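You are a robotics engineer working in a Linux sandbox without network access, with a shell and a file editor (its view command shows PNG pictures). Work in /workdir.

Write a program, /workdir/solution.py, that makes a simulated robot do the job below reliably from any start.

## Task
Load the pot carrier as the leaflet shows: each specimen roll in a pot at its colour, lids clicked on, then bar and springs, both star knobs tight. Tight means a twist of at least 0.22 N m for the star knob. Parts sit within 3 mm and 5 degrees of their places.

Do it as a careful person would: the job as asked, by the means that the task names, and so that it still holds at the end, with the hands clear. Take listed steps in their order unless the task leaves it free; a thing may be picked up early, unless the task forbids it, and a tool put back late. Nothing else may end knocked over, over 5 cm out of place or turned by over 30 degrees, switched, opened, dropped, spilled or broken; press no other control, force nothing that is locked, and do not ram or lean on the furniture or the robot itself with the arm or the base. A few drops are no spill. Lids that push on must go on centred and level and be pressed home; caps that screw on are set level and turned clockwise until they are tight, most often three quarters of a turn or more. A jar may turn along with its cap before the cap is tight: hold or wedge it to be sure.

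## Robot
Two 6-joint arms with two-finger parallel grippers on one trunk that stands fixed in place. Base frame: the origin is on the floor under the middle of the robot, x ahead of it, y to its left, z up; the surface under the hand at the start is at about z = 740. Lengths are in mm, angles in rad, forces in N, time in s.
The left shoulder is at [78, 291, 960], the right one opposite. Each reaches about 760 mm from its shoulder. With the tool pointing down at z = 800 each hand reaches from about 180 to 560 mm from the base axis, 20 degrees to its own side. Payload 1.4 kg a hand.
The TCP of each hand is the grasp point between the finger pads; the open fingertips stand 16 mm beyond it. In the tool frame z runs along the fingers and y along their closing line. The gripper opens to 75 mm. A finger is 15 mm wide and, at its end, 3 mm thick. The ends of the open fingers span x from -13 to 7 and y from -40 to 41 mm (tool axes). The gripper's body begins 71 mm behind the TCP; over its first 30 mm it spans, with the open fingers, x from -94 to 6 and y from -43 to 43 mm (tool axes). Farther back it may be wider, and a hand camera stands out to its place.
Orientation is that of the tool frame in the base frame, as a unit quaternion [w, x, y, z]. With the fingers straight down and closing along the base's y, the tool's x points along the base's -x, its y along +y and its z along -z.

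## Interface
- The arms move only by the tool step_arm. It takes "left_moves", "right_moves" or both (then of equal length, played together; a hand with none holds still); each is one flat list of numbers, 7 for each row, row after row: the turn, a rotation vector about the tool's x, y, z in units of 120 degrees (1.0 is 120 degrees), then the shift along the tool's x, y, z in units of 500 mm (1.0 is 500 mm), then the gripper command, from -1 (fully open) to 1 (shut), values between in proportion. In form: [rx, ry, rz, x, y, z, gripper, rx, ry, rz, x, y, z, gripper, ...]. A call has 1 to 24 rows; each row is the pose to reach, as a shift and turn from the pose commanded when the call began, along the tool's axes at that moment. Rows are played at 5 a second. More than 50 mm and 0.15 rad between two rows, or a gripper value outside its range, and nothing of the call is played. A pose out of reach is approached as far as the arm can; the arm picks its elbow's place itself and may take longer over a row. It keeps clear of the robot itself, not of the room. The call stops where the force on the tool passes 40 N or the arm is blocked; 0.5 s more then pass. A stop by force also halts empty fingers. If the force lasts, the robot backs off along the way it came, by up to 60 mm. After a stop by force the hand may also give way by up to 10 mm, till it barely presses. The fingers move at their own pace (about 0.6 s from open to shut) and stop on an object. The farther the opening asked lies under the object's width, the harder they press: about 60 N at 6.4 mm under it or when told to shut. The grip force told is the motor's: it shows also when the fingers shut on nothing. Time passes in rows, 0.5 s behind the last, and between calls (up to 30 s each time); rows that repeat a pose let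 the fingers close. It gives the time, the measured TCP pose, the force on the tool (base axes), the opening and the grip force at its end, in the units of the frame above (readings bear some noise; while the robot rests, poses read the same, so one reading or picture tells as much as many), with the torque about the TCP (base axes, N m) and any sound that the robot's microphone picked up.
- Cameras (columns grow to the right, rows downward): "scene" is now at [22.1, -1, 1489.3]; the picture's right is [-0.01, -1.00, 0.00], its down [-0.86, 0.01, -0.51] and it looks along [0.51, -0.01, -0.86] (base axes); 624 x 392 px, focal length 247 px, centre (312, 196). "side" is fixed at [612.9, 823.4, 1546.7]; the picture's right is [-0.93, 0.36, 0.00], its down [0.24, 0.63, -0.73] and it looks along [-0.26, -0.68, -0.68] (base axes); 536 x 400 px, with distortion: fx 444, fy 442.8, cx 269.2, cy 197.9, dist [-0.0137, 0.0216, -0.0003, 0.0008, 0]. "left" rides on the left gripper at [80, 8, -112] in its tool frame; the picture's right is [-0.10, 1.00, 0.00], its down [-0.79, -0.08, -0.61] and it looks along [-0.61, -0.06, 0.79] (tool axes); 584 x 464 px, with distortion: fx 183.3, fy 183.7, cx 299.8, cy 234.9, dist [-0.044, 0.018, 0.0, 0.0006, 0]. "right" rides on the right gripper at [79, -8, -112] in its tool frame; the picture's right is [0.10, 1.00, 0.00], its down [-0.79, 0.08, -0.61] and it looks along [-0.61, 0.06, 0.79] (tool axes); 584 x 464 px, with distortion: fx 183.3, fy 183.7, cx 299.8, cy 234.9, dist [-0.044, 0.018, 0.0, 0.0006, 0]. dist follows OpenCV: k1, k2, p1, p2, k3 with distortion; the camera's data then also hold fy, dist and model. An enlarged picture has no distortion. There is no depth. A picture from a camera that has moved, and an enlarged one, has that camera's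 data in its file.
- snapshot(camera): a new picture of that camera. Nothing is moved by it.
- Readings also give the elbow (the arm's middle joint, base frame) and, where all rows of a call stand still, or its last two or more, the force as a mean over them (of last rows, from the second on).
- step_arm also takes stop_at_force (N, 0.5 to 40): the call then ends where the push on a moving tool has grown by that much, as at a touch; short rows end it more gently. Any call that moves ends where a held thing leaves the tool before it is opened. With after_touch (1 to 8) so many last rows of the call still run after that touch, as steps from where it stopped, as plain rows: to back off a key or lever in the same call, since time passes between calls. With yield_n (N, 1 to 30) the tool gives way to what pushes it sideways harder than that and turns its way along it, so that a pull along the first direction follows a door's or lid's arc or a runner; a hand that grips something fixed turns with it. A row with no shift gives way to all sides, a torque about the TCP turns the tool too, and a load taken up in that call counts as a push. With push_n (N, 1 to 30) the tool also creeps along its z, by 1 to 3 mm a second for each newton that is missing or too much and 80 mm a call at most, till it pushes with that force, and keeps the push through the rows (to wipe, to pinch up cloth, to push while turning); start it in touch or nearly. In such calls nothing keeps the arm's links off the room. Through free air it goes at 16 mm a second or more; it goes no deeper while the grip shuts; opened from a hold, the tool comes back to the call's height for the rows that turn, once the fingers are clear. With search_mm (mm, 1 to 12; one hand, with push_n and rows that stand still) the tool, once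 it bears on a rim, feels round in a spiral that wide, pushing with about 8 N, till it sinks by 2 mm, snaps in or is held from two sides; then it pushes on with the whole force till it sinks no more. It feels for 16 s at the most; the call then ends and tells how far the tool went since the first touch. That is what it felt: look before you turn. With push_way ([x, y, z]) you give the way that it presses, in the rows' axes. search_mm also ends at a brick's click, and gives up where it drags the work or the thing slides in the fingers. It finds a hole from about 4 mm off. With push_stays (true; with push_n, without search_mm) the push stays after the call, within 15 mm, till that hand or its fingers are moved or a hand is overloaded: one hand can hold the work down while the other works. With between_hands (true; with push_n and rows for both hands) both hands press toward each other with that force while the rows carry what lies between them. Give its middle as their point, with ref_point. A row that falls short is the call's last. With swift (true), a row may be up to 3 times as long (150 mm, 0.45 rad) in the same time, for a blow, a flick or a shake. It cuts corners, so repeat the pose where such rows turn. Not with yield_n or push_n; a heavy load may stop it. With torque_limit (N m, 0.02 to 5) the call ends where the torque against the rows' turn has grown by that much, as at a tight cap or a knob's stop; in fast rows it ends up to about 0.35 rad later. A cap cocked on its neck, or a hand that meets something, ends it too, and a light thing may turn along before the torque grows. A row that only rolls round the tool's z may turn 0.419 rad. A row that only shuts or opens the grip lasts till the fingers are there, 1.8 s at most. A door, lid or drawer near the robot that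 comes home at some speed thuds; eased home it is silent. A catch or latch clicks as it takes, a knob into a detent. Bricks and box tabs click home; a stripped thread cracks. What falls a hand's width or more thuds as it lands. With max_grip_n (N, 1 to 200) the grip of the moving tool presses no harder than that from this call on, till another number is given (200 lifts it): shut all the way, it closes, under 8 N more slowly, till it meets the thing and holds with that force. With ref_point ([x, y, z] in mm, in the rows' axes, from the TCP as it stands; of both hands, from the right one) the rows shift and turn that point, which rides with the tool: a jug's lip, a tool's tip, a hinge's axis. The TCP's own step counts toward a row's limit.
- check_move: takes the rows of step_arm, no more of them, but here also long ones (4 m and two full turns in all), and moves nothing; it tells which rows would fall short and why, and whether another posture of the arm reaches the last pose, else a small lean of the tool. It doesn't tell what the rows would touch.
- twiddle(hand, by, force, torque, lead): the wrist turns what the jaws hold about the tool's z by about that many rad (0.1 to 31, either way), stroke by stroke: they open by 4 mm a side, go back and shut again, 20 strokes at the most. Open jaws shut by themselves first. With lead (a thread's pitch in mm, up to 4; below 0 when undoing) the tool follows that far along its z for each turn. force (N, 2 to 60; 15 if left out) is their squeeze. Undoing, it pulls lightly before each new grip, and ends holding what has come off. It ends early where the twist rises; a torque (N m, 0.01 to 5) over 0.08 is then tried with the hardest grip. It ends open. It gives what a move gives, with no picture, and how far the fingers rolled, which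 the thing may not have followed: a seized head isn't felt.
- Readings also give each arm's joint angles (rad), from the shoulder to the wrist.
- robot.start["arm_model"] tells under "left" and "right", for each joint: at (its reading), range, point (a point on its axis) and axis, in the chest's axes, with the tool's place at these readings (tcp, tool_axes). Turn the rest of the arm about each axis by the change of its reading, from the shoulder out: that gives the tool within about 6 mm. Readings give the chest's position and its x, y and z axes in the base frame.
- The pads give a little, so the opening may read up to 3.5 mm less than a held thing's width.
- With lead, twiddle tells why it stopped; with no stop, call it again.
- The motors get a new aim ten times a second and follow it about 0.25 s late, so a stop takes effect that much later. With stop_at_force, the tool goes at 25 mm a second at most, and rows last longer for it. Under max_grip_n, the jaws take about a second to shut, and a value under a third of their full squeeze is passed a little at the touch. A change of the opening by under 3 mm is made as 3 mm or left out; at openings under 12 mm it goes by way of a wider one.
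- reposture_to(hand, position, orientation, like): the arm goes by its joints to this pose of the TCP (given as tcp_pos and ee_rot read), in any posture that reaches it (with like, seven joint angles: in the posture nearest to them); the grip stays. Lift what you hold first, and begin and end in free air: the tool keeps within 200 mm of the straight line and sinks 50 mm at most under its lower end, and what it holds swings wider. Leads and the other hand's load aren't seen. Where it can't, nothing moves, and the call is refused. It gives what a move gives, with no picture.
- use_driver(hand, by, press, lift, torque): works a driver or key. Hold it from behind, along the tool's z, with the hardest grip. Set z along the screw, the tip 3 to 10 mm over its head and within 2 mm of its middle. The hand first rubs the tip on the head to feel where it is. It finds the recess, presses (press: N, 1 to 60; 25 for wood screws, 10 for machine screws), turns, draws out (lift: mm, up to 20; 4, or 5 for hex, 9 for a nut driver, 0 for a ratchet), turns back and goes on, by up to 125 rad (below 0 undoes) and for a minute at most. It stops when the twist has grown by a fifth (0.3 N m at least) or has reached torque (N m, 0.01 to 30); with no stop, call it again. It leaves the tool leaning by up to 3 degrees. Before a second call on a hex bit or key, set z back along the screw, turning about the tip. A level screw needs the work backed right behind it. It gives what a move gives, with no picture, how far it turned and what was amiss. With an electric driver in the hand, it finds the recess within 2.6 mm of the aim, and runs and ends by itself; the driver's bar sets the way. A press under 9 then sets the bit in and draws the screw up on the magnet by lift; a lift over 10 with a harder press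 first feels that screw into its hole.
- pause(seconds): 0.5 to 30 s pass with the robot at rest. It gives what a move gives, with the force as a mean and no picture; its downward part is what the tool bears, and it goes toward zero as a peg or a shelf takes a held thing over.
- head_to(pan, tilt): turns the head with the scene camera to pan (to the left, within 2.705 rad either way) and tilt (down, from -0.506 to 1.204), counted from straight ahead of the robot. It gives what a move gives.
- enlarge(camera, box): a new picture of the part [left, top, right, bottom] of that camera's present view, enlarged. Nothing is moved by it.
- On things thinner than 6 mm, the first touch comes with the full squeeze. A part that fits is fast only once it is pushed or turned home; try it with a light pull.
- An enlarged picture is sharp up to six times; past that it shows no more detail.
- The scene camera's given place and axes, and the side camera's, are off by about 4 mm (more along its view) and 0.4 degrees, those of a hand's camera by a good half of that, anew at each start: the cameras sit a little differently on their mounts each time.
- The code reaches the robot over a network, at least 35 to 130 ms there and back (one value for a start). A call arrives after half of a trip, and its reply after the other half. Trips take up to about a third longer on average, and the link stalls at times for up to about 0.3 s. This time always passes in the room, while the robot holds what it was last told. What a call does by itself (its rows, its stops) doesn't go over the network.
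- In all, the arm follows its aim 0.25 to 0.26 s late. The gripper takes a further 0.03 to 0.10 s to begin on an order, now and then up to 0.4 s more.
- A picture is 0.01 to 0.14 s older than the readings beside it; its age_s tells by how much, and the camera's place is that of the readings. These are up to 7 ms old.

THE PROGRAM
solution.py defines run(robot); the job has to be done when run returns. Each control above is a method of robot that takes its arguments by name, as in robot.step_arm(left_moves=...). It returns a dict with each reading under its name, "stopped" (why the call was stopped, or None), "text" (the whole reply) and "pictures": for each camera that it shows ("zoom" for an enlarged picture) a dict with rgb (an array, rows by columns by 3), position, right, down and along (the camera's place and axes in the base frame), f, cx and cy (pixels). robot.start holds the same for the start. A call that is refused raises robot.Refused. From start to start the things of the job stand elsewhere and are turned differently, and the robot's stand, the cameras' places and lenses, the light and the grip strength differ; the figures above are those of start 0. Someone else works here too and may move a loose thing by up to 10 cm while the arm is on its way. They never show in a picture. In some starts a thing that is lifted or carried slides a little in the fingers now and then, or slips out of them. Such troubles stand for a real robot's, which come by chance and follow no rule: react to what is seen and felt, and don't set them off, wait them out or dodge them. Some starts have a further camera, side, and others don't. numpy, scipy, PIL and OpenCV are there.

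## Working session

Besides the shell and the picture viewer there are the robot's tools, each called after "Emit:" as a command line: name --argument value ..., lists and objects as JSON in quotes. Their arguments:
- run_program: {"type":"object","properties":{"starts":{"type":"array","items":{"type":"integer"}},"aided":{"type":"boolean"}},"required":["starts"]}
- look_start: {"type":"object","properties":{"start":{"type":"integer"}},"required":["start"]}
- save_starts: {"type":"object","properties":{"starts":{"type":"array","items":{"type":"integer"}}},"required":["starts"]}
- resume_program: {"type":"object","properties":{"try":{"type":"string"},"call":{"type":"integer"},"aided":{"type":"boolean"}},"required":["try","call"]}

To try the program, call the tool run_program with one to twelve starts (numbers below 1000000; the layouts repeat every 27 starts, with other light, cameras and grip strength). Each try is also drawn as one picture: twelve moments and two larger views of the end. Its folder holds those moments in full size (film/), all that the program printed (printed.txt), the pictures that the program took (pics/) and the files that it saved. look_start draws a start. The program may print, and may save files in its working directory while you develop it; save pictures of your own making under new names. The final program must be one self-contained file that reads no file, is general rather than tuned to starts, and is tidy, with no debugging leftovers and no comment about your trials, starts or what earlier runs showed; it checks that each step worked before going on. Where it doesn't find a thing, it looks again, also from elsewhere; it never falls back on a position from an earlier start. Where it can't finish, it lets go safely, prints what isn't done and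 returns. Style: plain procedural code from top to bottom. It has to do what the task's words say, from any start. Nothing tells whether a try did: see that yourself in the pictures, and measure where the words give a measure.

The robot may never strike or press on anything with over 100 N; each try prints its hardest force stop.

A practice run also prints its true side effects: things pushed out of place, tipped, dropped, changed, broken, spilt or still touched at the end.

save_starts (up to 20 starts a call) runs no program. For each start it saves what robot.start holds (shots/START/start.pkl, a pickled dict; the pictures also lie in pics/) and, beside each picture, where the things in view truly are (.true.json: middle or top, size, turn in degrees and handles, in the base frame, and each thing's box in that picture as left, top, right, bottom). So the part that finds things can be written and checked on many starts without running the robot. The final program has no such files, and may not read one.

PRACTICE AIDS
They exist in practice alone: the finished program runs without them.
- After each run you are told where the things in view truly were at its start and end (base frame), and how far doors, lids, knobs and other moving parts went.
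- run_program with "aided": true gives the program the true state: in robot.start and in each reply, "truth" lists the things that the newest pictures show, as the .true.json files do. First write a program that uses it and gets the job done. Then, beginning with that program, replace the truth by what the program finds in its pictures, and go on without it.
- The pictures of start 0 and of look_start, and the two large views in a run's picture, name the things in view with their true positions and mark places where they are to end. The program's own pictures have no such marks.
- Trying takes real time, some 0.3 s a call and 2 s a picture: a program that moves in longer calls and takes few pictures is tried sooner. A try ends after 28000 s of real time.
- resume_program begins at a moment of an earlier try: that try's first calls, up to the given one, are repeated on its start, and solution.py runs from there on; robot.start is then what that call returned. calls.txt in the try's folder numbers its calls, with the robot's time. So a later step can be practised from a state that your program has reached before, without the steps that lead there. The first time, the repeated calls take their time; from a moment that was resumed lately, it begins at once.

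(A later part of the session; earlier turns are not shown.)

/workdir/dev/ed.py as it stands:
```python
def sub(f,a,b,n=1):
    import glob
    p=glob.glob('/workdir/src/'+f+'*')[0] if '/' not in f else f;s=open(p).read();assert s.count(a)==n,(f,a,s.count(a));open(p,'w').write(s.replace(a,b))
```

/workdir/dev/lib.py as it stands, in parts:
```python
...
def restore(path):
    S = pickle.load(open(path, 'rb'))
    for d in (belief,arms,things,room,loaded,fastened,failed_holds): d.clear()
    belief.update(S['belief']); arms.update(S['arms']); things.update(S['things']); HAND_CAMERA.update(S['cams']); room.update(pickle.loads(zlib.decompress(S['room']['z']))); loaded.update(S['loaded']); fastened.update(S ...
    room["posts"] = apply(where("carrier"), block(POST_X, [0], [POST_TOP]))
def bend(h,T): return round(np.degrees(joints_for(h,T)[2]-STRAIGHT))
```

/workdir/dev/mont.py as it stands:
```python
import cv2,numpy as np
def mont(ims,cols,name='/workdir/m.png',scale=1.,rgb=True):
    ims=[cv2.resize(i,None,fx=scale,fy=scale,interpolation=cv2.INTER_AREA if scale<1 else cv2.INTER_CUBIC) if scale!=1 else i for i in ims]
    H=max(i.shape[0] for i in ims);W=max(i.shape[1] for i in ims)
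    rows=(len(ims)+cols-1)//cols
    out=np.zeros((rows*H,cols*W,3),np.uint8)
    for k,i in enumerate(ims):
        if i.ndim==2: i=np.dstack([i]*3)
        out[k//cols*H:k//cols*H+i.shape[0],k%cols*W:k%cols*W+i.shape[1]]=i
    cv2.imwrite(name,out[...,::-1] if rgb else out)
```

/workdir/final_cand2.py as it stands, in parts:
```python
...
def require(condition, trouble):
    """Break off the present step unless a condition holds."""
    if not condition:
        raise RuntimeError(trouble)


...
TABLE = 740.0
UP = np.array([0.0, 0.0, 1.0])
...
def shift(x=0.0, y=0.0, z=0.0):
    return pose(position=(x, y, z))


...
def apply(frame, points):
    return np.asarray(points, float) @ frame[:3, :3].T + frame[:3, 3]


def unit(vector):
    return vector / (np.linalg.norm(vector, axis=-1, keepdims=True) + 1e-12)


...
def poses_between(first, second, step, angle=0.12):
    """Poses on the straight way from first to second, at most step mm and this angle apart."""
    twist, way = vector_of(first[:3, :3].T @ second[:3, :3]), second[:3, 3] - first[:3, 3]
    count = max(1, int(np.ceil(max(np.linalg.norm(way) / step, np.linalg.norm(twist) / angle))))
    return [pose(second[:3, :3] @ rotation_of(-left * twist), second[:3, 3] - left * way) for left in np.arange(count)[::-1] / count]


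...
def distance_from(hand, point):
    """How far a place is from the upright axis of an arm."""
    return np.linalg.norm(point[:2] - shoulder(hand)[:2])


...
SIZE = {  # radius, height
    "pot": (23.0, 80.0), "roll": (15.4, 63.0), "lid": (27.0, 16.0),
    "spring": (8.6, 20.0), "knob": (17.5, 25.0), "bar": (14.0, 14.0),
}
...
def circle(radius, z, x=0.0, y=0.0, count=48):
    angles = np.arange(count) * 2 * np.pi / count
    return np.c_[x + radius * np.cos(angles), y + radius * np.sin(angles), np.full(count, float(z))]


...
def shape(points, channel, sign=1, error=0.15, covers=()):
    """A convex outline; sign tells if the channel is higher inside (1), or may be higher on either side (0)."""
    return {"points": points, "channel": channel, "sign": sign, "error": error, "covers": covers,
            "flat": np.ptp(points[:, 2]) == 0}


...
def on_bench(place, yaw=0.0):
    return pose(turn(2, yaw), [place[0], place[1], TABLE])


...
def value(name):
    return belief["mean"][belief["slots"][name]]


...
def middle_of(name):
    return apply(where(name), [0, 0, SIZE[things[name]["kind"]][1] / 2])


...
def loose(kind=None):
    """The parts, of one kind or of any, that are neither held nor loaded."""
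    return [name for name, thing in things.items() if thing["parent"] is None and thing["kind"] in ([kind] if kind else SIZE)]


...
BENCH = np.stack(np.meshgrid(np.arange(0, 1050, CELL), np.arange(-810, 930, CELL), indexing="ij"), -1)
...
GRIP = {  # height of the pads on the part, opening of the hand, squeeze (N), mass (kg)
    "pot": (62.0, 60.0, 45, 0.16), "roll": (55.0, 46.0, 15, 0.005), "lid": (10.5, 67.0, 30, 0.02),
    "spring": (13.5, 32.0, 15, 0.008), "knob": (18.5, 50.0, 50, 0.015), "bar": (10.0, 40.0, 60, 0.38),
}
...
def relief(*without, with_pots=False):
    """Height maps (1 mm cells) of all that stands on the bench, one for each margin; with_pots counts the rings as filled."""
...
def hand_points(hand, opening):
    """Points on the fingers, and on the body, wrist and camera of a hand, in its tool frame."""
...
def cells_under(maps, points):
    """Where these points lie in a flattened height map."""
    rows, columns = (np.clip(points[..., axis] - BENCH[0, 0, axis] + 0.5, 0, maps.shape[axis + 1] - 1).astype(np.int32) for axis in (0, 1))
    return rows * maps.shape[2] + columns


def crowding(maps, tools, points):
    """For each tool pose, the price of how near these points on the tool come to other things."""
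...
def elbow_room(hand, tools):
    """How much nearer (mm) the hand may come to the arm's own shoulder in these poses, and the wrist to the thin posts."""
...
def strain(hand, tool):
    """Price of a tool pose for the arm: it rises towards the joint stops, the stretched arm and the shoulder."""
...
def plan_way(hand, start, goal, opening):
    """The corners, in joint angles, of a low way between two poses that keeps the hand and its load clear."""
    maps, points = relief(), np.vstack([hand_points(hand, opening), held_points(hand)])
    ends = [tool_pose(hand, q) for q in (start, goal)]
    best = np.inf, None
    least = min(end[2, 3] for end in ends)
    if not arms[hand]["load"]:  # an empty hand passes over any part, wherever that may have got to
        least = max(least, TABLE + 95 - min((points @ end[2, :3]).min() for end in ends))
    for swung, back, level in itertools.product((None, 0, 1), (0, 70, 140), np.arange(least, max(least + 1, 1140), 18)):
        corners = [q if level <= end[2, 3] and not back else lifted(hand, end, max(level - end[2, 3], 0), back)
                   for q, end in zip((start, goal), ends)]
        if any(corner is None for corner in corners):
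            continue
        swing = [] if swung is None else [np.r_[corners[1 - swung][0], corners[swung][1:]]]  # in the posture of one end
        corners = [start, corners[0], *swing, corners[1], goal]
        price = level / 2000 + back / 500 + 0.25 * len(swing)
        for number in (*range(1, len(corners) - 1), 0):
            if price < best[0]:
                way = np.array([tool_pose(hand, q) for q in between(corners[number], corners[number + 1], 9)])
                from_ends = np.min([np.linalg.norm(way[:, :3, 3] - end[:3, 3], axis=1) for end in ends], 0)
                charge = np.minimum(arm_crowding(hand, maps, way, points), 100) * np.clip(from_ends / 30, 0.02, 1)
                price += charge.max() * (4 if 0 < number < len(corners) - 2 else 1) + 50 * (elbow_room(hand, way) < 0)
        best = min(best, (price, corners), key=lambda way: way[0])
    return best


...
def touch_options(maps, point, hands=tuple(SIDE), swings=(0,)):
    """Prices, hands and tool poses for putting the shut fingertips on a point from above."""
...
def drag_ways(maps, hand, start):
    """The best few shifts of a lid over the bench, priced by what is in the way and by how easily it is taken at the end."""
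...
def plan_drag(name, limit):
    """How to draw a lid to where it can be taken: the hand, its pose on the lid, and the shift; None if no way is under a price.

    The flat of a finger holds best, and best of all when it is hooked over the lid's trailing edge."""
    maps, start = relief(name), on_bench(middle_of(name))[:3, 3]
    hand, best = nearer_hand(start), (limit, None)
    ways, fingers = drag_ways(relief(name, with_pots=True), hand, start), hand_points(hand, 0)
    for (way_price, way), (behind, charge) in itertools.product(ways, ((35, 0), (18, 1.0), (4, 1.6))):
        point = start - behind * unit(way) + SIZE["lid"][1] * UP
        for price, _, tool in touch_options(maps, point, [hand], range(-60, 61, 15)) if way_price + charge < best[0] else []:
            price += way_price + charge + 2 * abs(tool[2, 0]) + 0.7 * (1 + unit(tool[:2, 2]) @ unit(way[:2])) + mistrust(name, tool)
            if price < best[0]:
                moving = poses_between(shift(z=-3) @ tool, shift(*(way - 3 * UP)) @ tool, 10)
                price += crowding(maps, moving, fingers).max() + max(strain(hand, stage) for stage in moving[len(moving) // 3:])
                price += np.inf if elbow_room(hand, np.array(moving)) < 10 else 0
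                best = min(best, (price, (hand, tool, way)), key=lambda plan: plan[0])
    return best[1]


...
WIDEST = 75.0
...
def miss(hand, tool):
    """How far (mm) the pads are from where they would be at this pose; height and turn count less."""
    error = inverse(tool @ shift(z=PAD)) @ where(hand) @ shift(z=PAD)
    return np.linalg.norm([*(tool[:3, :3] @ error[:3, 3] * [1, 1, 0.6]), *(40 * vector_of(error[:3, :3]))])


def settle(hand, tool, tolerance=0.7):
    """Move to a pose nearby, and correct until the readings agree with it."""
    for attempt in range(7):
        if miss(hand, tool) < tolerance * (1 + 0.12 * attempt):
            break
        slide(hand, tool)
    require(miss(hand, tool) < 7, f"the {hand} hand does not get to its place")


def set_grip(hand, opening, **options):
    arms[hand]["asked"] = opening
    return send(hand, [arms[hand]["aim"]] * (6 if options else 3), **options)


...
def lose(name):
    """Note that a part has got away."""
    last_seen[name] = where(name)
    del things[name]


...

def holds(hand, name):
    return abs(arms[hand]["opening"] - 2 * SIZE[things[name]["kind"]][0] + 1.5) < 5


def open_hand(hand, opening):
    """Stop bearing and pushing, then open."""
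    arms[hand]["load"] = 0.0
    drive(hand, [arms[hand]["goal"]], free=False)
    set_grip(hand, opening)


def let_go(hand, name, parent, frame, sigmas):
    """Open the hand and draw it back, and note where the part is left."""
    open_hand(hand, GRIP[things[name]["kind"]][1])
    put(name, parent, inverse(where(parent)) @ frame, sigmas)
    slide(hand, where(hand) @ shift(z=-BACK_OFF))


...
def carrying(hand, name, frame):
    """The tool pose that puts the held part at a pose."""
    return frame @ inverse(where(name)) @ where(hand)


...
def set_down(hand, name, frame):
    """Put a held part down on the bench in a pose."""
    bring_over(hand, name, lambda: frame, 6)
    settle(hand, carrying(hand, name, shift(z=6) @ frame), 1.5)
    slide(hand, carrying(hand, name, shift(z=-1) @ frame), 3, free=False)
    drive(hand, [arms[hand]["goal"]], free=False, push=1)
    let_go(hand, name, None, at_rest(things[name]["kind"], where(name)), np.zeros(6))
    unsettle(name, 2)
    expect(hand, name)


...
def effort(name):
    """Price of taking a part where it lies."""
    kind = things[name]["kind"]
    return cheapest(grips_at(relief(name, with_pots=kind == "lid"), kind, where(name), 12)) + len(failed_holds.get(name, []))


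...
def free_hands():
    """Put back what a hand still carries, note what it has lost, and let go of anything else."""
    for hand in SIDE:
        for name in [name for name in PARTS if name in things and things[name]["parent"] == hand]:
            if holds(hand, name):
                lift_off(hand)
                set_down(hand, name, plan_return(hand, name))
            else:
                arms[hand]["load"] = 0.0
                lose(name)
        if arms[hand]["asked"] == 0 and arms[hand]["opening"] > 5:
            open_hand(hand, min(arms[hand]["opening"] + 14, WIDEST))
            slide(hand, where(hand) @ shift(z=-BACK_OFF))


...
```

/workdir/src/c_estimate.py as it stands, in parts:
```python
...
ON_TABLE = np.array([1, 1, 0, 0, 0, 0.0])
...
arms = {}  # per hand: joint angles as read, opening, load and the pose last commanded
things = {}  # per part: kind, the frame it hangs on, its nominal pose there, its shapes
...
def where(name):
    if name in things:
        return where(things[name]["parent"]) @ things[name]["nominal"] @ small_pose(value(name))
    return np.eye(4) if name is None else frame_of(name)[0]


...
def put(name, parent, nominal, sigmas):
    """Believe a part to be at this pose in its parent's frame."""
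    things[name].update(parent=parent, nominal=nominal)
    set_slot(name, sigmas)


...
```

View /workdir/m.png

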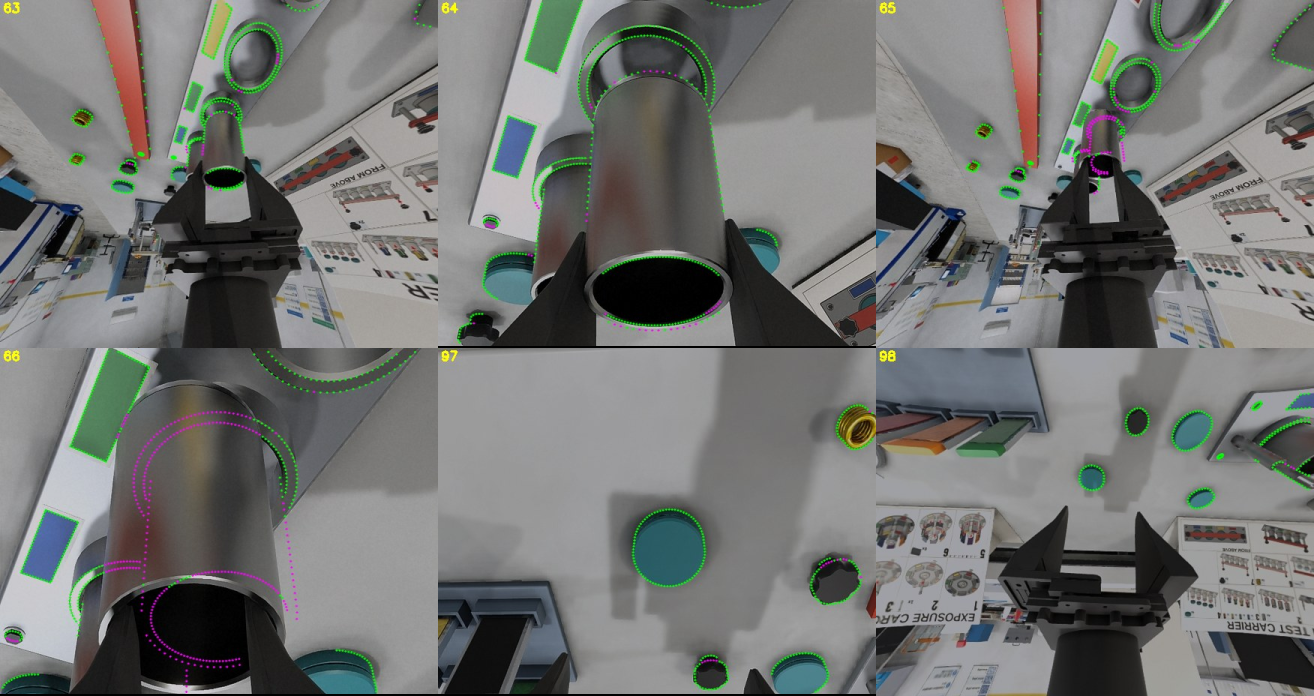

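```bash
cd /workdir && cat src/g_survey.py; ls runs/034_start223 | grep "^c" | tr '\n' ' '; sed -n 1,80p dev/lib.py | grep -n "def " 
```

```text
# ----------------------------------------------------------------------------
# Getting to know the bench and the arms
# ----------------------------------------------------------------------------

PARK = np.array([2.1, 0.0, 0.15, -0.25, 0.0, 0.0])
PARTS = {"bar": ("bar", ()), **{f"{colour} roll": ("roll", (colour,)) for colour in COLOURS},
         **{f"{kind} {number + 1}": (kind, ()) for kind, count in (("lid", 4), ("pot", 4), ("spring", 2), ("knob", 2))
            for number in range(count)}}

last_seen = {}  # the last poses of the parts that have got away
inspected = []  # the places that a hand has looked at closely in the present survey


def park(hand):
    """Swing an arm out of the way, and out of the head's view."""
    goal, q = PARK * [SIDE[hand], 1, 1, 1, 1, 1], joints_now(hand)
    if np.abs(goal - q).max() < 0.15:
        return
    if room:
        travel(hand, goal)
    else:
        glide(hand, [lifted(hand, where(hand), max(1010 - where(hand)[2, 3], 0)), np.r_[q[0], goal[1:]], goal])


def go_aloft(hand, place, height, yaw, lean):
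    """Bring a hand over a place, or as near to it as it can be at ease."""
    maps, points = relief(), hand_points(hand, WIDEST)
    place = shoulder(hand) + turn(2, bearing(hand, place)) @ [max(distance_from(hand, place), 260), 0, 0]
    options = [lifted(hand, hand_pose([*place[:2], TABLE + height], yaw, lean), rise, back) for back in (0, 60, 120) for rise in (0, 50, 100)]
    options = [q for q in options if q is not None]
    arms[hand]["asked"] = WIDEST
    travel(hand, min(options, key=lambda q: crowding(maps, [tool_pose(hand, q)], points)[0], default=None))


def look_at_fingertips(hand):
    """Learn how a hand's camera sits from a picture of the open fingertips."""
    add_thing("fingertips", "fingertips", np.eye(4))
    put("fingertips", hand, np.eye(4), [0.1, 0.1, 0.1, 0, 0, 0])
    view = picture(hand, box_around(picture(hand), apply(where(hand), block((-15, 5), (-42, 42), (0, 20))), 10))
    view["mask"] = np.zeros(view["size"][::-1], np.uint8)
    fit_view(view, ["fingertips"])
    if DEBUG: show(view)
    del things["fingertips"]


def calibrate(hand):
    """Learn an arm's errors and its camera's mount from pictures of the bench and of its own fingertips."""
    middle = where("carrier")[:3, 3]
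    for swing, share, height, yaw, lean in ((0.3, 0.6, 270, -0.7, 0.15), (0, 0.75, 210, 0, 0.35), (-0.1, 0.8, 200, 0.7, 0.3)):
        direction = bearing(hand, middle) + swing * SIDE[hand]
        place = shoulder(hand) + turn(2, direction) @ [min(share * distance_from(hand, middle), 440), 0, 0]
        go_aloft(hand, place, height, direction + yaw * SIDE[hand], lean)
        look(hand, [apply(where("carrier"), [x, -40, 20]) for x in POST_X], 30)
        look_at_fingertips(hand)
    if DEBUG: log('  calibrated', hand, np.degrees(value((hand, 'offset'))), value((hand, 'mount')), value((hand, 'base'))[:3])
    arms[hand]["calibrated"] = True


def use(hand):
    """Make way for a hand, and calibrate it the first time."""
    park("right" if hand == "left" else "left")
    if "calibrated" not in arms[hand]:
        calibrate(hand)


def scene_views(pan):
    """The head's picture of the bench, and six enlarged parts of it."""
    turn_head(pan)
    whole = picture("scene")
    return [whole] + [picture("scene", np.tile(whole["size"], 2) * [left, top, left + 0.32, top + 0.32])
                      for left in (0.065, 0.34, 0.615) for top in (0.18, 0.435)]


def hand_views(place, swing):
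    """A hand's picture of a place on the bench and an enlarged one, kept with the pose that its camera had."""
    hand = nearer_hand(place)
    yaw = bearing(hand, place) + swing
    use(hand)
    go_aloft(hand, place - turn(2, yaw) @ [70, 0, 0], 180, yaw, 0.25)
    views = [picture(hand)]
    box = box_around(views[0], [[*place[:2], TABLE + 30]], 130)
    views += [] if box is None else [picture(hand, box)]
    for view in views:
        fit_view(view, list(things))
        if DEBUG: show(view)
    for view in views:
        view.update(mask=robot_mask(view), pose=camera_frame(view)[0], camera=None)
    return views


def inspect(looks, place):
    """Add a hand's pictures of a place from two sides to these looks."""
    inspected.append(place)
    if DEBUG: log('  inspect', place)
    looks += [hand_views(place, swing) for swing in (0.8, -0.8)]


def shows(support):
    """Whether a part was found where it is believed to be, or was too much hidden to tell."""
    return support[0] < 0.25 or support[1] > 0.38


def lose(name):
    """Note that a part has got away."""
    last_seen[name] = where(name)
    del things[name]


def lose_moved(views):
    """Fit the loose parts to new pictures, and lose those that are not where they were."""
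    for name in loose():
        unsettle(name, 1.5)
    supports = [fit_view(view, list(things)) for view in views]
    for name in loose():
        shares = np.array([support[name] for support in supports])
        if shares[:, 0].max() > 0.5 and shares.prod(1).sum() < 0.5 * shares[:, 0].sum():
            lose(name)


def watch_bench():
    """See from the head that no loose part has been moved; a part that merely shows badly is doubted only once."""
    support = look_from_head([where(name)[:3, 3] for name in ["carrier", *loose()]], 70)[1]
    moved = [name for name in loose() if support[name][0] > 0.6 and support[name][1] < 0.3 and "doubted" not in things[name]]
    for name in moved:
        things[name]["doubted"] = True
    require(not moved, "something seems to have moved: " + ", ".join(moved))


def missing():
    return [name for name in PARTS if name not in things]


def find_missing(looks, near=True):
    """Search all the pictures of these looks for the missing parts, then map what else stands on the bench."""
    views = [view for views in looks for view in views]
    for name in missing():
        search(views, name, *PARTS[name], last_seen.get(name) if near else None)
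        if DEBUG: (name in last_seen or name not in things or len(looks) > 1) and log('  found', name, name in things and (middle_of(name), round(tilt_of(name))), last_seen.get(name, np.eye(4))[:3, 3])
    heights = np.full(BENCH.shape[:2], np.nan, np.float32)
    for seen in [*map(map_clutter, looks), room.get("foreign", np.nan)]:
        heights = np.where(np.isnan(heights), seen, heights)
    if not missing():
        heights = room["foreign"] = np.fmin(heights, room.get("foreign", np.nan))
    note_clutter(heights)
    if DEBUG: show_clutter(heights)
    if not missing():
        for name in loose():  # what seems to stand amid foreign things may be a mere likeness
            if clutter_round(middle_of(name)) > 0.25 and all(np.linalg.norm(middle_of(name) - place) > 60 for place in inspected):
                place = middle_of(name)
                del things[name]
                inspect(looks, place)
                return find_missing(looks, near)
    return heights


def hidden_first(heights):
    """Places spread over the bench round the carrier; first those round which least has been seen."""
    places = apply(where("carrier"), block((-390, -195, 0, 195, 390), (-130, 90), [0]))
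    unseen = cv2.blur(np.isnan(heights).astype(np.float32), (65, 65))
    return places[np.argsort(-sample_at(unseen, (places[:, 1::-1] - BENCH[0, 0, ::-1]) / CELL), kind="stable")]


def find_carrier():
    for pan in link["reply"]["head pan, tilt"][0] + np.array([0, 0.6, -0.6, 1.2, -1.2]):
        if "carrier" not in things:
            search(scene_views(np.clip(pan, -2.7, 2.7)), "carrier", "carrier")
    require("carrier" in things, "the carrier is not to be seen")


def survey():
    """Find every part that is not yet known or has got away: from the head, then from the hands, then to the sides."""
    for hand in SIDE:
        park(hand)
    find_carrier()
    ahead = np.arctan2(*where("carrier")[1::-1, 3])
    looks = [scene_views(ahead)]
    inspected.clear()
    lose_moved(looks[0])
    heights = find_missing(looks)
    for hand in SIDE:
        if "calibrated" not in arms[hand] and distance_from(hand, where("carrier")[:3, 3]) < 800:
            use(hand)
    for name, last in list(last_seen.items()):
        if name in things and (tilt_of(name) > 18 or np.linalg.norm((where(name) - last)[:2, 3]) < 8):
            lose(name)  # the head alone cannot be sure of it
        if name not in things:
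            inspect(looks, apply(last_seen[name], [0, 0, SIZE[PARTS[name][0]][1] / 2]))
            heights = find_missing(looks)
    if missing() and last_seen:
        heights = find_missing(looks, near=False)
    for place in hidden_first(heights):
        if missing():
            looks.append(hand_views(place, 0))
            find_missing(looks)
    for pan in (ahead + 0.6, ahead - 0.6):
        if missing():
            for hand in SIDE:
                park(hand)
            looks.append(scene_views(pan))
            find_missing(looks)
    for views, name in itertools.product(looks, last_seen):
        if name not in things and search(views, name, *PARTS[name], last_seen[name]):  # something hides it from other sides
            find_missing(looks)
    require(not missing(), "cannot find: " + ", ".join(missing()))
    last_seen.clear()
c014.png c028.png c030.png c207.png c214.png c221.png c228.png c235.png c242.png c249.png calls.txt cp_load_lid-108.pkl cp_load_lid-36.pkl cp_load_lid36.pkl cp_load_pot-108.pkl cp_load_pot-36.pkl cp_load_pot108.pkl cp_load_pot36.pkl cp_load_roll-108.pkl cp_load_roll-36.pkl cp_load_roll108.pkl cp_load_roll36.pkl 7:def readpose(r,h):
9:def set_arms(r):
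14:def draw(view,scale=1,mask=False):
21:def kind_of(n):
24:def add_truth(th,sig=2.):
30:def hand_cams(A):
35:def set_pic(l):
42:def log(*a): print(*a)
45:def replay(run,n):
53:def restore(path):
58:def bend(h,T): return round(np.degrees(joints_for(h,T)[2]-STRAIGHT))
```

View /workdir/runs/034_start223/film.png

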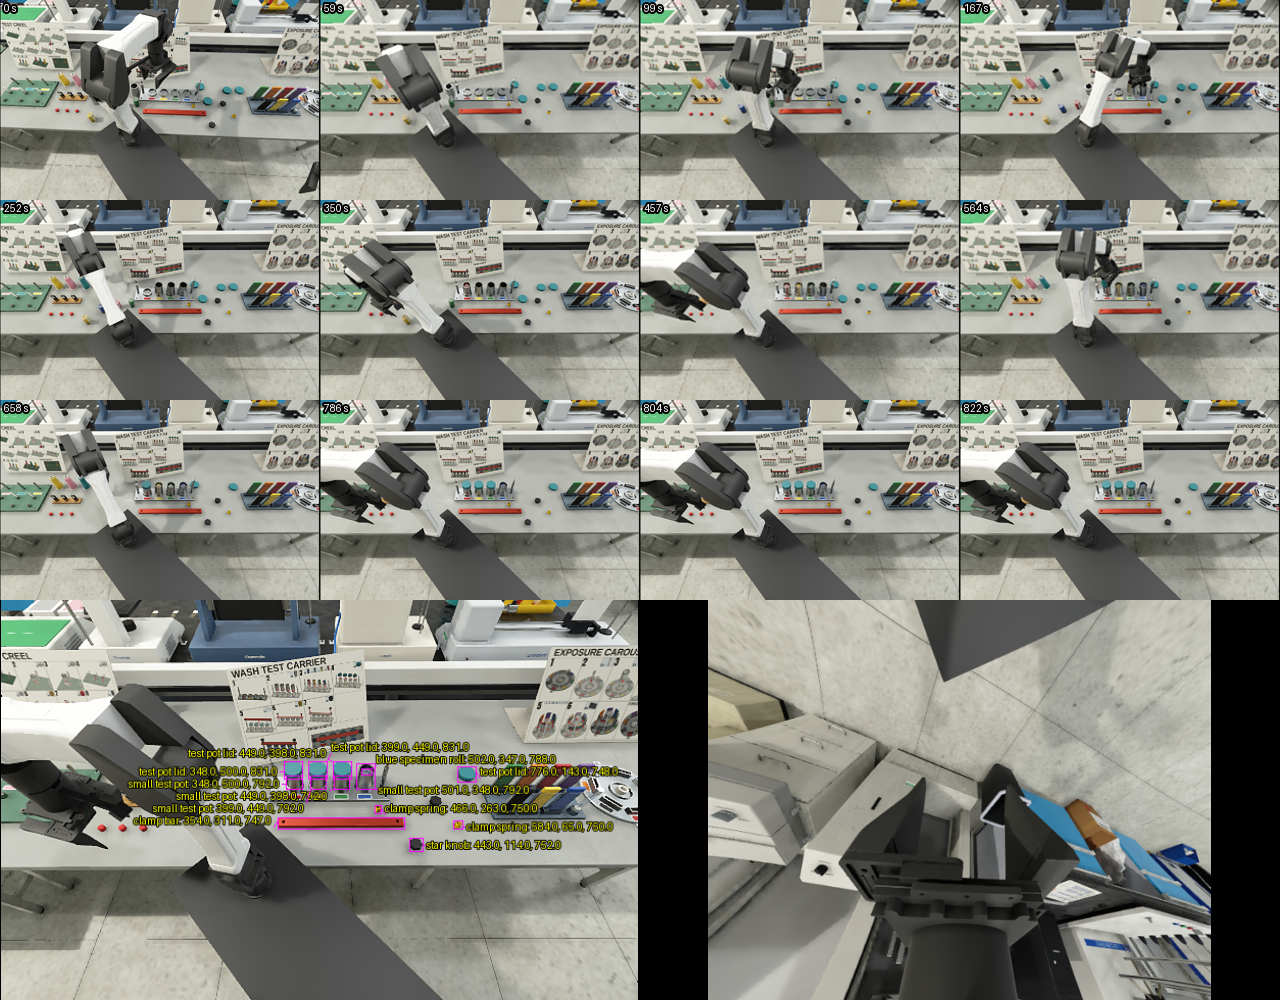

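```bash
cd /workdir/dev && sed -n 42,60p lib.py && cat > t29.py <<'EOF'
from lib import *
restore('/workdir/runs/034_start223/cp_load_lid36.pkl')
name='lid 2'
print(middle_of(name), distance_from('left',middle_of(name)), value(('left','base')), np.degrees(value(('left','offset'))))
maps,start=relief(name),on_bench(middle_of(name))[:3,3]
for n in loose(): print(n, middle_of(n).round())
ways=drag_ways(relief(name,with_pots=True),'left',start)
print(ways)
for wp,way in ways:
  for behind in (35,18,4):
    point=start-behind*unit(way)+16*UP
    o=touch_options(maps,point,['left'],range(-60,61,15))
    print(way.round(),behind,len(o),[round(x[0],1) for x in sorted(o,key=lambda x:x[0])[:4]])
im=cv2.applyColorMap(maps[1],cv2.COLORMAP_JET);im[maps[1]==0]=255
c=(start[:2]-BENCH[0,0]).astype(int);cv2.circle(im,(int(c[1]),int(c[0])),27,(0,0,0),2)
cv2.imwrite('/workdir/m.png',im[::-1,::-1][max(im.shape[0]-c[0]-200,0):im.shape[0]-c[0]+450,max(im.shape[1]-c[1]-450,0):im.shape[1]-c[1]+300])
EOF
python3 t29.py
```

```text
def log(*a): print(*a)
ORDER=[('carrier','carrier',()),('bar','bar',())]+[(f'pot{k}','pot',()) for k in range(4)]+[(f'lid{k}','lid',()) for k in range(4)]+[(c,'roll',(c,)) for c in COLOURS]+[(f'spring{k}','spring',()) for k in range(2)]+[(f'knob{k}','knob',()) for k in range(2)]
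VERBOSE=False
def replay(run,n):
    d=sorted(glob.glob(f'/workdir/runs/{run}*'))[0]
    S=pickle.load(open(f'{d}/v{n:03d}.pkl','rb'))
    belief.clear();belief.update(S['belief']);belief['cov']=belief['cov'].astype(float)
    arms.clear();arms.update(S['arms']);things.clear();things.update(S['things']);HAND_CAMERA.update(S['cams'])
    v=S['view'];v['rgb']=cv2.imdecode(S['jpg'],1).astype(np.float32)/128;v['channels']={};v['number']=n
    return v
import zlib
def restore(path):
    S = pickle.load(open(path, 'rb'))
    for d in (belief,arms,things,room,loaded,fastened,failed_holds): d.clear()
    belief.update(S['belief']); arms.update(S['arms']); things.update(S['things']); HAND_CAMERA.update(S['cams']); room.update(pickle.loads(zlib.decompress(S['room']['z']))); loaded.update(S['loaded']); fastened.update(S['fastened'])
    room["posts"] = apply(where("carrier"), block(POST_X, [0], [POST_TOP]))
def bend(h,T): return round(np.degrees(joints_for(h,T)[2]-STRAIGHT))
[778.22 136.6  748.  ] 736.5698588757438 [-5.    5.55  2.19 -0.   -0.01 -0.  ] [-0.34 -0.05  0.43 -2.49 -1.38  2.01]
bar [357. 309. 747.]
lid 2 [778. 137. 748.]
spring 1 [586.  60. 750.]
spring 2 [469. 259. 750.]
knob 1 [606. 150. 752.]
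knob 2 [444. 112. 752.]
[(np.float64(1.1555962795589683), array([-109.25,   70.45,    0.  ])), (np.float64(1.217909205815376), array([-142.87,   92.13,    0.  ])), (np.float64(1.239039480392461), array([-97.51,  22.18,   0.  ])), (np.float64(1.4603160346786281), array([-102.74,  135.44,    0.  ])), (np.float64(1.75451395407808), array([-84.04,  54.2 ,   0.  ]))]
[-109.   70.    0.] 35 0 []
[-109.   70.    0.] 18 6 [np.float64(2.8), np.float64(3.0), np.float64(6.1), np.float64(8.5)]
[-109.   70.    0.] 4 17 [np.float64(0.6), np.float64(0.7), np.float64(0.7), np.float64(0.9)]
[-143.   92.    0.] 35 0 []
[-143.   92.    0.] 18 6 [np.float64(2.8), np.float64(3.0), np.float64(6.1), np.float64(8.5)]
[-143.   92.    0.] 4 17 [np.float64(0.6), np.float64(0.7), np.float64(0.7), np.float64(0.9)]
[-98.  22.   0.] 35 0 []
[-98.  22.   0.] 18 5 [np.float64(3.3), np.float64(3.6), np.float64(7.2), np.float64(8.1)]
[-98.  22.   0.] 4 15 [np.float64(0.5), np.float64(0.6), np.float64(0.7), np.float64(0.9)]
[-103.  135.    0.] 35 0 []
[-103.  135.    0.] 18 7 [np.float64(1.5), np.float64(1.8), np.float64(3.3), np.float64(4.1)]
[-103.  135.    0.] 4 19 [np.float64(0.5), np.float64(0.7), np.float64(0.7), np.float64(0.9)]
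[-84.  54.   0.] 35 0 []
[-84.  54.   0.] 18 6 [np.float64(2.8), np.float64(3.0), np.float64(6.1), np.float64(8.5)]
[-84.  54.   0.] 4 17 [np.float64(0.6), np.float64(0.7), np.float64(0.7), np.float64(0.9)]
```

View /workdir/m.png

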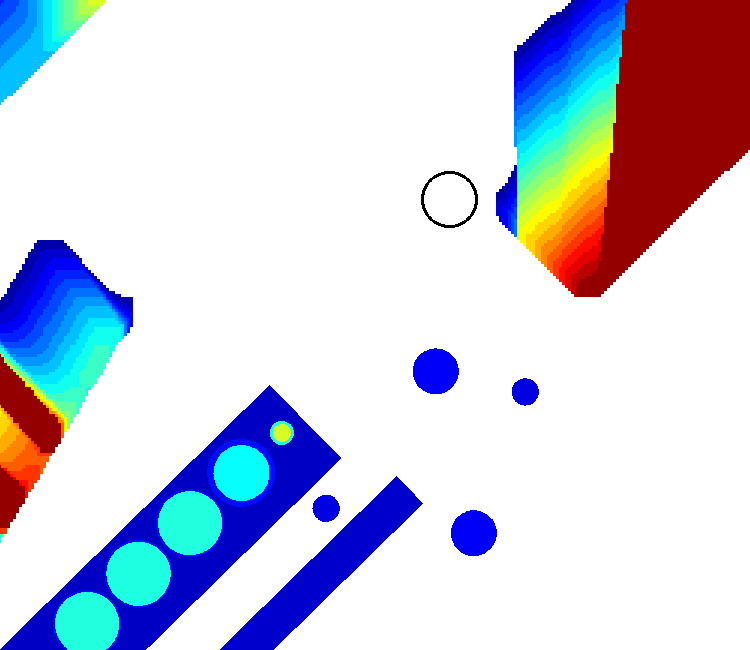

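```bash
cd /workdir/dev && cat > t30.py <<'EOF'
from lib import *
restore('/workdir/runs/034_start223/cp_load_lid36.pkl')
name='lid 2';hand='left'
maps,start=relief(name),on_bench(middle_of(name))[:3,3]
ways=drag_ways(relief(name,with_pots=True),'left',start);fingers=hand_points(hand,0)
for wp,way in ways:
  for behind in (18,4):
    point=start-behind*unit(way)+16*UP
    o=sorted(touch_options(maps,point,['left'],range(-60,61,15)),key=lambda x:x[0])
    res=[]
    for p,_,tool in o:
        moving = poses_between(shift(z=-3) @ tool, shift(*(way - 3 * UP)) @ tool, 10)
        res.append((round(float(p),1),float(crowding(maps, moving, fingers).max()),round(float(max(strain(hand, s) for s in moving[len(moving)//3:])),1),round(float(elbow_room(hand,np.array(moving))))))
    print(way[:2].round(),behind,res[:5],'best room',max(r[3] for r in res))
print(plan_drag(name,np.inf))
EOF
python3 t30.py; SRC=/workdir/src_bak13 python3 t30.py | tail -7 | cut -c1-200; grep -n "drag plan" ../runs/034_start223/log.txt | head -4
```

```text
[-109.   70.] 18 [(2.8, inf, 0.0, 29), (3.0, inf, 0.0, 30), (6.1, inf, 0.0, 32), (8.5, inf, inf, -12), (8.6, inf, 0.0, 29)] best room 77
[-109.   70.] 4 [(0.6, inf, 0.0, 28), (0.7, inf, inf, -19), (0.7, inf, 0.0, 22), (0.9, inf, inf, -17), (0.9, inf, 0.0, 22)] best room 73
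[-143.   92.] 18 [(2.8, inf, 0.0, 21), (3.0, inf, 0.0, 11), (6.1, inf, 0.1, 19), (8.5, inf, inf, -23), (8.6, inf, inf, 9)] best room 63
[-143.   92.] 4 [(0.6, inf, 0.1, 20), (0.7, inf, inf, -23), (0.7, inf, inf, 8), (0.9, inf, inf, -24), (0.9, inf, 0.0, 11)] best room 61
[-98.  22.] 18 [(3.3, inf, 0.0, 73), (3.6, inf, 0.0, 71), (7.2, inf, 0.0, 73), (8.1, inf, 0.0, 73), (10.0, inf, 0.0, 31)] best room 73
[-98.  22.] 4 [(0.5, inf, 0.0, 70), (0.6, inf, 0.0, 73), (0.7, inf, 0.0, 29), (0.9, inf, 0.0, 70), (1.0, inf, 0.0, 30)] best room 109
[-103.  135.] 18 [(1.5, inf, inf, -30), (1.8, inf, inf, -35), (3.3, inf, inf, -30), (4.1, inf, inf, -32), (5.2, inf, inf, -26)] best room 13
[-103.  135.] 4 [(0.5, inf, inf, -28), (0.7, inf, inf, -33), (0.7, inf, inf, -28), (0.9, inf, inf, -25), (0.9, inf, inf, -32)] best room 7
[-84.  54.] 18 [(2.8, inf, 0.0, 42), (3.0, inf, 0.0, 46), (6.1, inf, 0.0, 45), (8.5, inf, inf, 4), (8.6, inf, 0.0, 46)] best room 87
[-84.  54.] 4 [(0.6, inf, 0.0, 40), (0.7, inf, inf, -3), (0.7, inf, 0.0, 39), (0.9, inf, inf, -2), (0.9, inf, 0.0, 39)] best room 84
None
[-98.  22.] 18 [(3.3, inf, 0.0, 73), (3.6, inf, 0.0, 71), (7.2, inf, 0.0, 73), (8.1, inf, 0.0, 73), (10.0, inf, 0.0, 31)] best room 73
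[-98.  22.] 4 [(0.5, inf, 0.0, 70), (0.6, inf, 0.0, 73), (0.7, inf, 0.0, 29), (0.9, inf, 0.0, 70), (1.0, inf, 0.0, 30)] best room 109
[-103.  135.] 18 [(1.5, inf, inf, -30), (1.8, inf, inf, -22), (3.3, inf, inf, -22), (4.1, inf, inf, -32), (5.2, inf, inf, -26)] best room 17
[-103.  135.] 4 [(0.5, inf, inf, -24), (0.7, inf, inf, -33), (0.7, inf, inf, -28), (0.9, inf, inf, -25), (0.9, inf, inf, -26)] best room 10
[-84.  54.] 18 [(2.8, inf, 0.0, 42), (3.0, inf, 0.0, 46), (6.1, inf, 0.0, 45), (8.5, inf, inf, 4), (8.6, inf, 0.0, 46)] best room 87
[-84.  54.] 4 [(0.6, inf, 0.0, 40), (0.7, inf, inf, -3), (0.7, inf, 0.0, 39), (0.9, inf, inf, -2), (0.9, inf, 0.0, 39)] best room 84
None
317:   drag plan inf None
321:   drag plan inf None
324:   drag plan inf None
327:   drag plan inf None
```

```bash
cd /workdir/dev && cat > t30.py <<'EOF'
from lib import *
restore('/workdir/runs/034_start223/cp_load_lid36.pkl')
name='lid 2';hand='left'
maps,start=relief(name),on_bench(middle_of(name))[:3,3]
ways=drag_ways(relief(name,with_pots=True),'left',start);fingers=hand_points(hand,0)
for wp,way in [ways[0],ways[2]]:
  for behind in (4,):
    point=start-behind*unit(way)+16*UP
    o=sorted(touch_options(maps,point,['left'],range(-60,61,15)),key=lambda x:x[0])
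    for p,_,tool in o[:12]:
        moving = poses_between(shift(z=-3) @ tool, shift(*(way - 3 * UP)) @ tool, 10)
        for k,T in enumerate(moving):
            P=apply(T,fingers);h=maps[0].ravel()[cells_under(maps,P)];bad=h>P[:,2]-TABLE
            if bad.any(): break
        print(way[:2].round(),round(p,1),'tilt',np.degrees(np.arccos(-tool[2,2])).round(),'x_z',tool[2,0].round(2),'bend',bend(hand,tool),'step',k,fingers[bad][:1].round(),P[bad][:1].round(),h[bad][:1])
EOF
python3 t30.py
```

```text
[-109.   70.] 0.6 tilt 65.0 x_z -0.0 bend 30 step 2 [[-70. -45. -88.]] [[624. 142. 759.]] [27]
[-109.   70.] 0.7 tilt 70.0 x_z -0.0 bend 28 step 0 [[-96.  45. -60.]] [[710. 252. 740.]] [0]
[-109.   70.] 0.7 tilt 65.0 x_z -0.0 bend 30 step 5 [[  8.  45. -88.]] [[619. 154. 759.]] [27]
[-109.   70.] 0.9 tilt 65.0 x_z -0.0 bend 24 step 5 [[ -89.    0. -222.]] [[542. 301. 857.]] [146]
[-109.   70.] 0.9 tilt 70.0 x_z -0.0 bend 33 step 0 [[-96.  45. -60.]] [[684. 232. 740.]] [0]
[-109.   70.] 1.1 tilt 60.0 x_z -0.0 bend 23 step 4 [[-83. -45. -74.]] [[613. 135. 762.]] [27]
[-109.   70.] 1.4 tilt 70.0 x_z -0.0 bend 33 step 0 [[-96. -45. -60.]] [[652.  96. 740.]] [0]
[-109.   70.] 1.4 tilt 60.0 x_z -0.0 bend 23 step 7 [[  8.  45. -74.]] [[615. 166. 762.]] [27]
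[-109.   70.] 1.5 tilt 65.0 x_z -0.0 bend 23 step 4 [[-44. -45. -88.]] [[620. 144. 759.]] [27]
[-109.   70.] 1.7 tilt 70.0 x_z -0.0 bend 27 step 0 [[-96. -45. -60.]] [[668.  66. 740.]] [0]
[-109.   70.] 4.9 tilt 65.0 x_z -0.64 bend 17 step 0 [[ 106.   -8. -110.]] [[676. 268. 739.]] [0]
[-109.   70.] 7.0 tilt 60.0 x_z -0.0 bend 14 step 6 [[ -89.    0. -222.]] [[543. 304. 875.]] [146]
[-98.  22.] 0.5 tilt 65.0 x_z -0.0 bend 30 step 4 [[-18.  45. -88.]] [[620. 160. 759.]] [27]
[-98.  22.] 0.6 tilt 65.0 x_z -0.0 bend 30 step 3 [[-70. -45. -88.]] [[611. 136. 759.]] [27]
[-98.  22.] 0.7 tilt 70.0 x_z -0.0 bend 28 step 0 [[-96.  45. -60.]] [[709. 250. 740.]] [0]
[-98.  22.] 0.9 tilt 70.0 x_z -0.0 bend 33 step 0 [[-96.  45. -60.]] [[683. 230. 740.]] [0]
[-98.  22.] 1.0 tilt 65.0 x_z -0.0 bend 23 step 5 [[  8.  45. -88.]] [[612. 166. 759.]] [27]
[-98.  22.] 1.3 tilt 60.0 x_z -0.0 bend 23 step 4 [[-70. -45. -74.]] [[613. 132. 762.]] [27]
[-98.  22.] 1.4 tilt 70.0 x_z -0.0 bend 33 step 0 [[-96. -45. -60.]] [[652.  94. 740.]] [0]
[-98.  22.] 1.5 tilt 70.0 x_z -0.0 bend 27 step 0 [[-96. -45. -60.]] [[667.  64. 740.]] [0]
[-98.  22.] 1.6 tilt 60.0 x_z -0.0 bend 23 step 5 [[ -5.  45. -74.]] [[624. 150. 762.]] [27]
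[-98.  22.] 1.7 tilt 65.0 x_z -0.0 bend 23 step 4 [[-31. -45. -88.]] [[617. 142. 759.]] [27]
[-98.  22.] 5.2 tilt 65.0 x_z -0.64 bend 17 step 0 [[ 106.   -8. -110.]] [[675. 265. 739.]] [0]
[-98.  22.] 7.3 tilt 60.0 x_z -0.0 bend 13 step 6 [[  8.  45. -74.]] [[615. 165. 762.]] [27]
```

```bash
cd /workdir && cat > /tmp/ed14.py <<'EOF'
exec(open('dev/ed.py').read())
sub('e_plan', '''            if price < best[0]:
                moving = poses_between(shift(z=-3) @ tool, shift(*(way - 3 * UP)) @ tool, 10)
                price += crowding(maps, moving, fingers).max() + max(strain(hand, stage) for stage in moving[len(moving) // 3:])
                price += np.inf if elbow_room(hand, np.array(moving)) < 10 else 0
                best = min(best, (price, (hand, tool, way)), key=lambda plan: plan[0])
''', '''            whole = np.array(poses_between(shift(z=-3) @ tool, shift(*(way - 3 * UP)) @ tool, 10))
            for moving, extra in ((whole, 0), (whole[:4], 3.5), (whole[:3], 4), (whole[:2], 5)):
                if price + extra < best[0] and elbow_room(hand, moving) >= 10:
                    extra += crowding(maps, moving, fingers).max() + max(strain(hand, stage) for stage in moving[len(moving) // 3:])
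                    best = min(best, (price + extra, (hand, tool, way * len(moving) / len(whole))), key=lambda plan: plan[0])
''')
sub('e_plan', '''    The flat of a finger holds best, and best of all when it is hooked over the lid's trailing edge."""''',
'''    The flat of a finger holds best, and best of all when it is hooked over the lid's trailing edge. A hand that has to lie
    too low for the whole way draws the lid over a part of it, and can take it more steeply from there."""''')
sub('f_motion', '''def settle(hand, tool, tolerance=0.7):
    """Move to a pose nearby, and correct until the readings agree with it."""
    for attempt in range(7):
        if miss(hand, tool) < tolerance * (1 + 0.12 * attempt):
            break
''', '''def holds(hand, name):
    return abs(arms[hand]["opening"] - 2 * SIZE[things[name]["kind"]][0] + 1.5) < 5


def settle(hand, tool, tolerance=0.7):
    """Move to a pose nearby, and correct until the readings agree with it; a hand that has lost its load stays where it is."""
    for attempt in range(7):
        if any(thing["parent"] == hand and not holds(hand, name) for name, thing in things.items()):
            return
        if miss(hand, tool) < tolerance * (1 + 0.12 * attempt):
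            break
''')
sub('h_handle', '''def holds(hand, name):
    return abs(arms[hand]["opening"] - 2 * SIZE[things[name]["kind"]][0] + 1.5) < 5


''', '')
sub('h_handle', '''    """Open the hand and draw it back, and note where the part is left."""
    open_hand(hand, GRIP[things[name]["kind"]][1])
''', '''    """Open the hand and draw it back, and note where the part is left; fingers that have lost it may be inside it, and open less."""
    open_hand(hand, GRIP[things[name]["kind"]][1] if holds(hand, name) else arms[hand]["opening"] + 10)
''')
sub('h_handle', '''    settle(hand, carrying(hand, name, shift(z=6) @ frame), 1.5)
''', '''    settle(hand, carrying(hand, name, shift(z=6) @ frame), 1.5)
    require(holds(hand, name), f"the {name} slipped out of the hand")
''')
sub('i_job', '''                arms[hand]["load"] = 0.0
                lose(name)
''', '''                let_go(hand, name, None, where(name), ON_TABLE)
                lose(name)
''')
EOF
python3 /tmp/ed14.py && grep -n "fingertips" src/*.py | cut -c1-150; grep -n "^def put" -A16 src/c_estimate.py; grep -n "^def where" -A12 src/c_estimate.py; cd dev && python3 - <<'EOF'
from lib import *
restore('/workdir/runs/034_start223/cp_load_lid36.pkl')
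name='lid 2'
for k in range(4):
    t=time.time();e=effort(name);d=e>2.5 and plan_drag(name,e+.5);print(round(e,1),round(time.time()-t,1),d and (d[2].round(),'tilt',np.degrees(np.arccos(-d[1][2,2])).round(),bend(d[0],d[1])))
    if not d: break
    put(name,None,shift(*.9*d[2])@where(name),np.zeros(6))
EOF
```

```text
src/b_models.py:50:    if kind == "fingertips":
src/b_models.py:74:    if kind == "fingertips":
src/e_plan.py:304:    """Prices, hands and tool poses for putting the shut fingertips on a point from above."""
src/g_survey.py:35:def look_at_fingertips(hand):
src/g_survey.py:36:    """Learn how a hand's camera sits from a picture of the open fingertips."""
src/g_survey.py:37:    add_thing("fingertips", "fingertips", np.eye(4))
src/g_survey.py:38:    put("fingertips", hand, np.eye(4), [0.1, 0.1, 0.1, 0, 0, 0])
src/g_survey.py:41:    fit_view(view, ["fingertips"])
src/g_survey.py:43:    del things["fingertips"]
src/g_survey.py:47:    """Learn an arm's errors and its camera's mount from pictures of the bench and of its own fingertips."""
src/g_survey.py:54:        look_at_fingertips(hand)
src/h_handle.py:243:    """Put the shut fingertips on a part, at a pose given for where the part is now believed to be."""
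src/h_handle.py:259:    """Draw a lid over the bench with the fingertips."""
src/i_job.py:128:    """Press a lid that lies on its pot with the shut fingertips, in the posture that spares the wrist most."""
146:def put(name, parent, nominal, sigmas):
147-    """Believe a part to be at this pose in its parent's frame."""
148-    things[name].update(parent=parent, nominal=nominal)
149-    set_slot(name, sigmas)
150-
151-
152-def add_thing(name, kind, frame, colours=()):
153-    things[name] = {"kind": kind, "colours": colours, "shapes": shapes_of(kind, colours), "solids": solids_of(kind)}
154-    put(name, None, frame, np.zeros(6))
155-
156-
157-def unsettle(name, spread):
158-    """Allow that a loose part has slid and turned; one that lies on something else may also have tilted."""
159-    frame, slot, raised = where(name), belief["slots"][name], is_raised(name)
160-    sigmas = spread * np.array([1, 1, raised, raised / 30, raised / 30, 1 / 150 if frame[2, 2] > 0.9 else 1 / 35])
161-    root = np.kron(np.eye(2), frame[:3, :3].T) * sigmas
162-    belief["cov"][slot, slot] += root @ root.T
107:def where(name):
108-    if name in things:
109-        return where(things[name]["parent"]) @ things[name]["nominal"] @ small_pose(value(name))
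110-    return np.eye(4) if name is None else frame_of(name)[0]
111-
112-
113-def middle_of(name):
114-    return apply(where(name), [0, 0, SIZE[things[name]["kind"]][1] / 2])
115-
116-
117-def tilt_of(name):
118-    """How far (degrees) a part's axis is from upright."""
119-    return np.degrees(np.arccos(np.clip(where(name)[2, 2], -1, 1)))
inf 4.0 (array([-29.,   7.,   0.]), 'tilt', np.float64(65.0), 30)
inf 4.6 (array([-24.,  32.,   0.]), 'tilt', np.float64(65.0), 33)
1.7 0.2 False
```

```bash
cd /workdir && cat > /tmp/ed15.py <<'EOF'
exec(open('dev/ed.py').read())
sub('i_job', '''                let_go(hand, name, None, where(name), ON_TABLE)
                lose(name)
''', '''                arms[hand]["load"] = 0.0
                lose(name)
''')
sub('i_job', '''open_hand(hand, min(arms[hand]["opening"] + 14, WIDEST))''', '''open_hand(hand, arms[hand]["opening"] + 14)''')
sub('f_motion', '''    arms[hand]["asked"] = opening
    return send''', '''    arms[hand]["asked"] = min(opening, WIDEST)
    return send''')
EOF
python3 /tmp/ed15.py && python3 - <<'EOF'
import glob,re
d={}
for f in sorted(glob.glob('/workdir/runs/03*/cp_load_pot108.pkl')+glob.glob('/workdir/runs/02[789]*/cp_load_pot108.pkl')):
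    r=f.split('/')[3];s=int(r.split('start')[1]);d.setdefault(s%27,[]).append(r)
print({k:v[-1] for k,v in sorted(d.items())}, len(d))
EOF
df -h /workdir | tail -1
```

```text
{0: '033_start216', 1: '033_start217', 2: '033_start218', 3: '033_start219', 4: '033_start220', 5: '033_start221', 6: '033_start222', 7: '034_start223', 8: '034_start224', 9: '034_start225', 10: '034_start226', 11: '034_start227', 12: '034_start228', 13: '034_start229', 14: '034_start230', 15: '034_start231', 16: '034_start232', 17: '034_start233', 18: '034_start234', 19: '028_start154', 20: '028_start155', 21: '028_start156', 22: '028_start157', 23: '033_start212', 24: '033_start213', 25: '033_start214', 26: '033_start215'} 27
/dev/vda        252G   38G   44G  46% /
```

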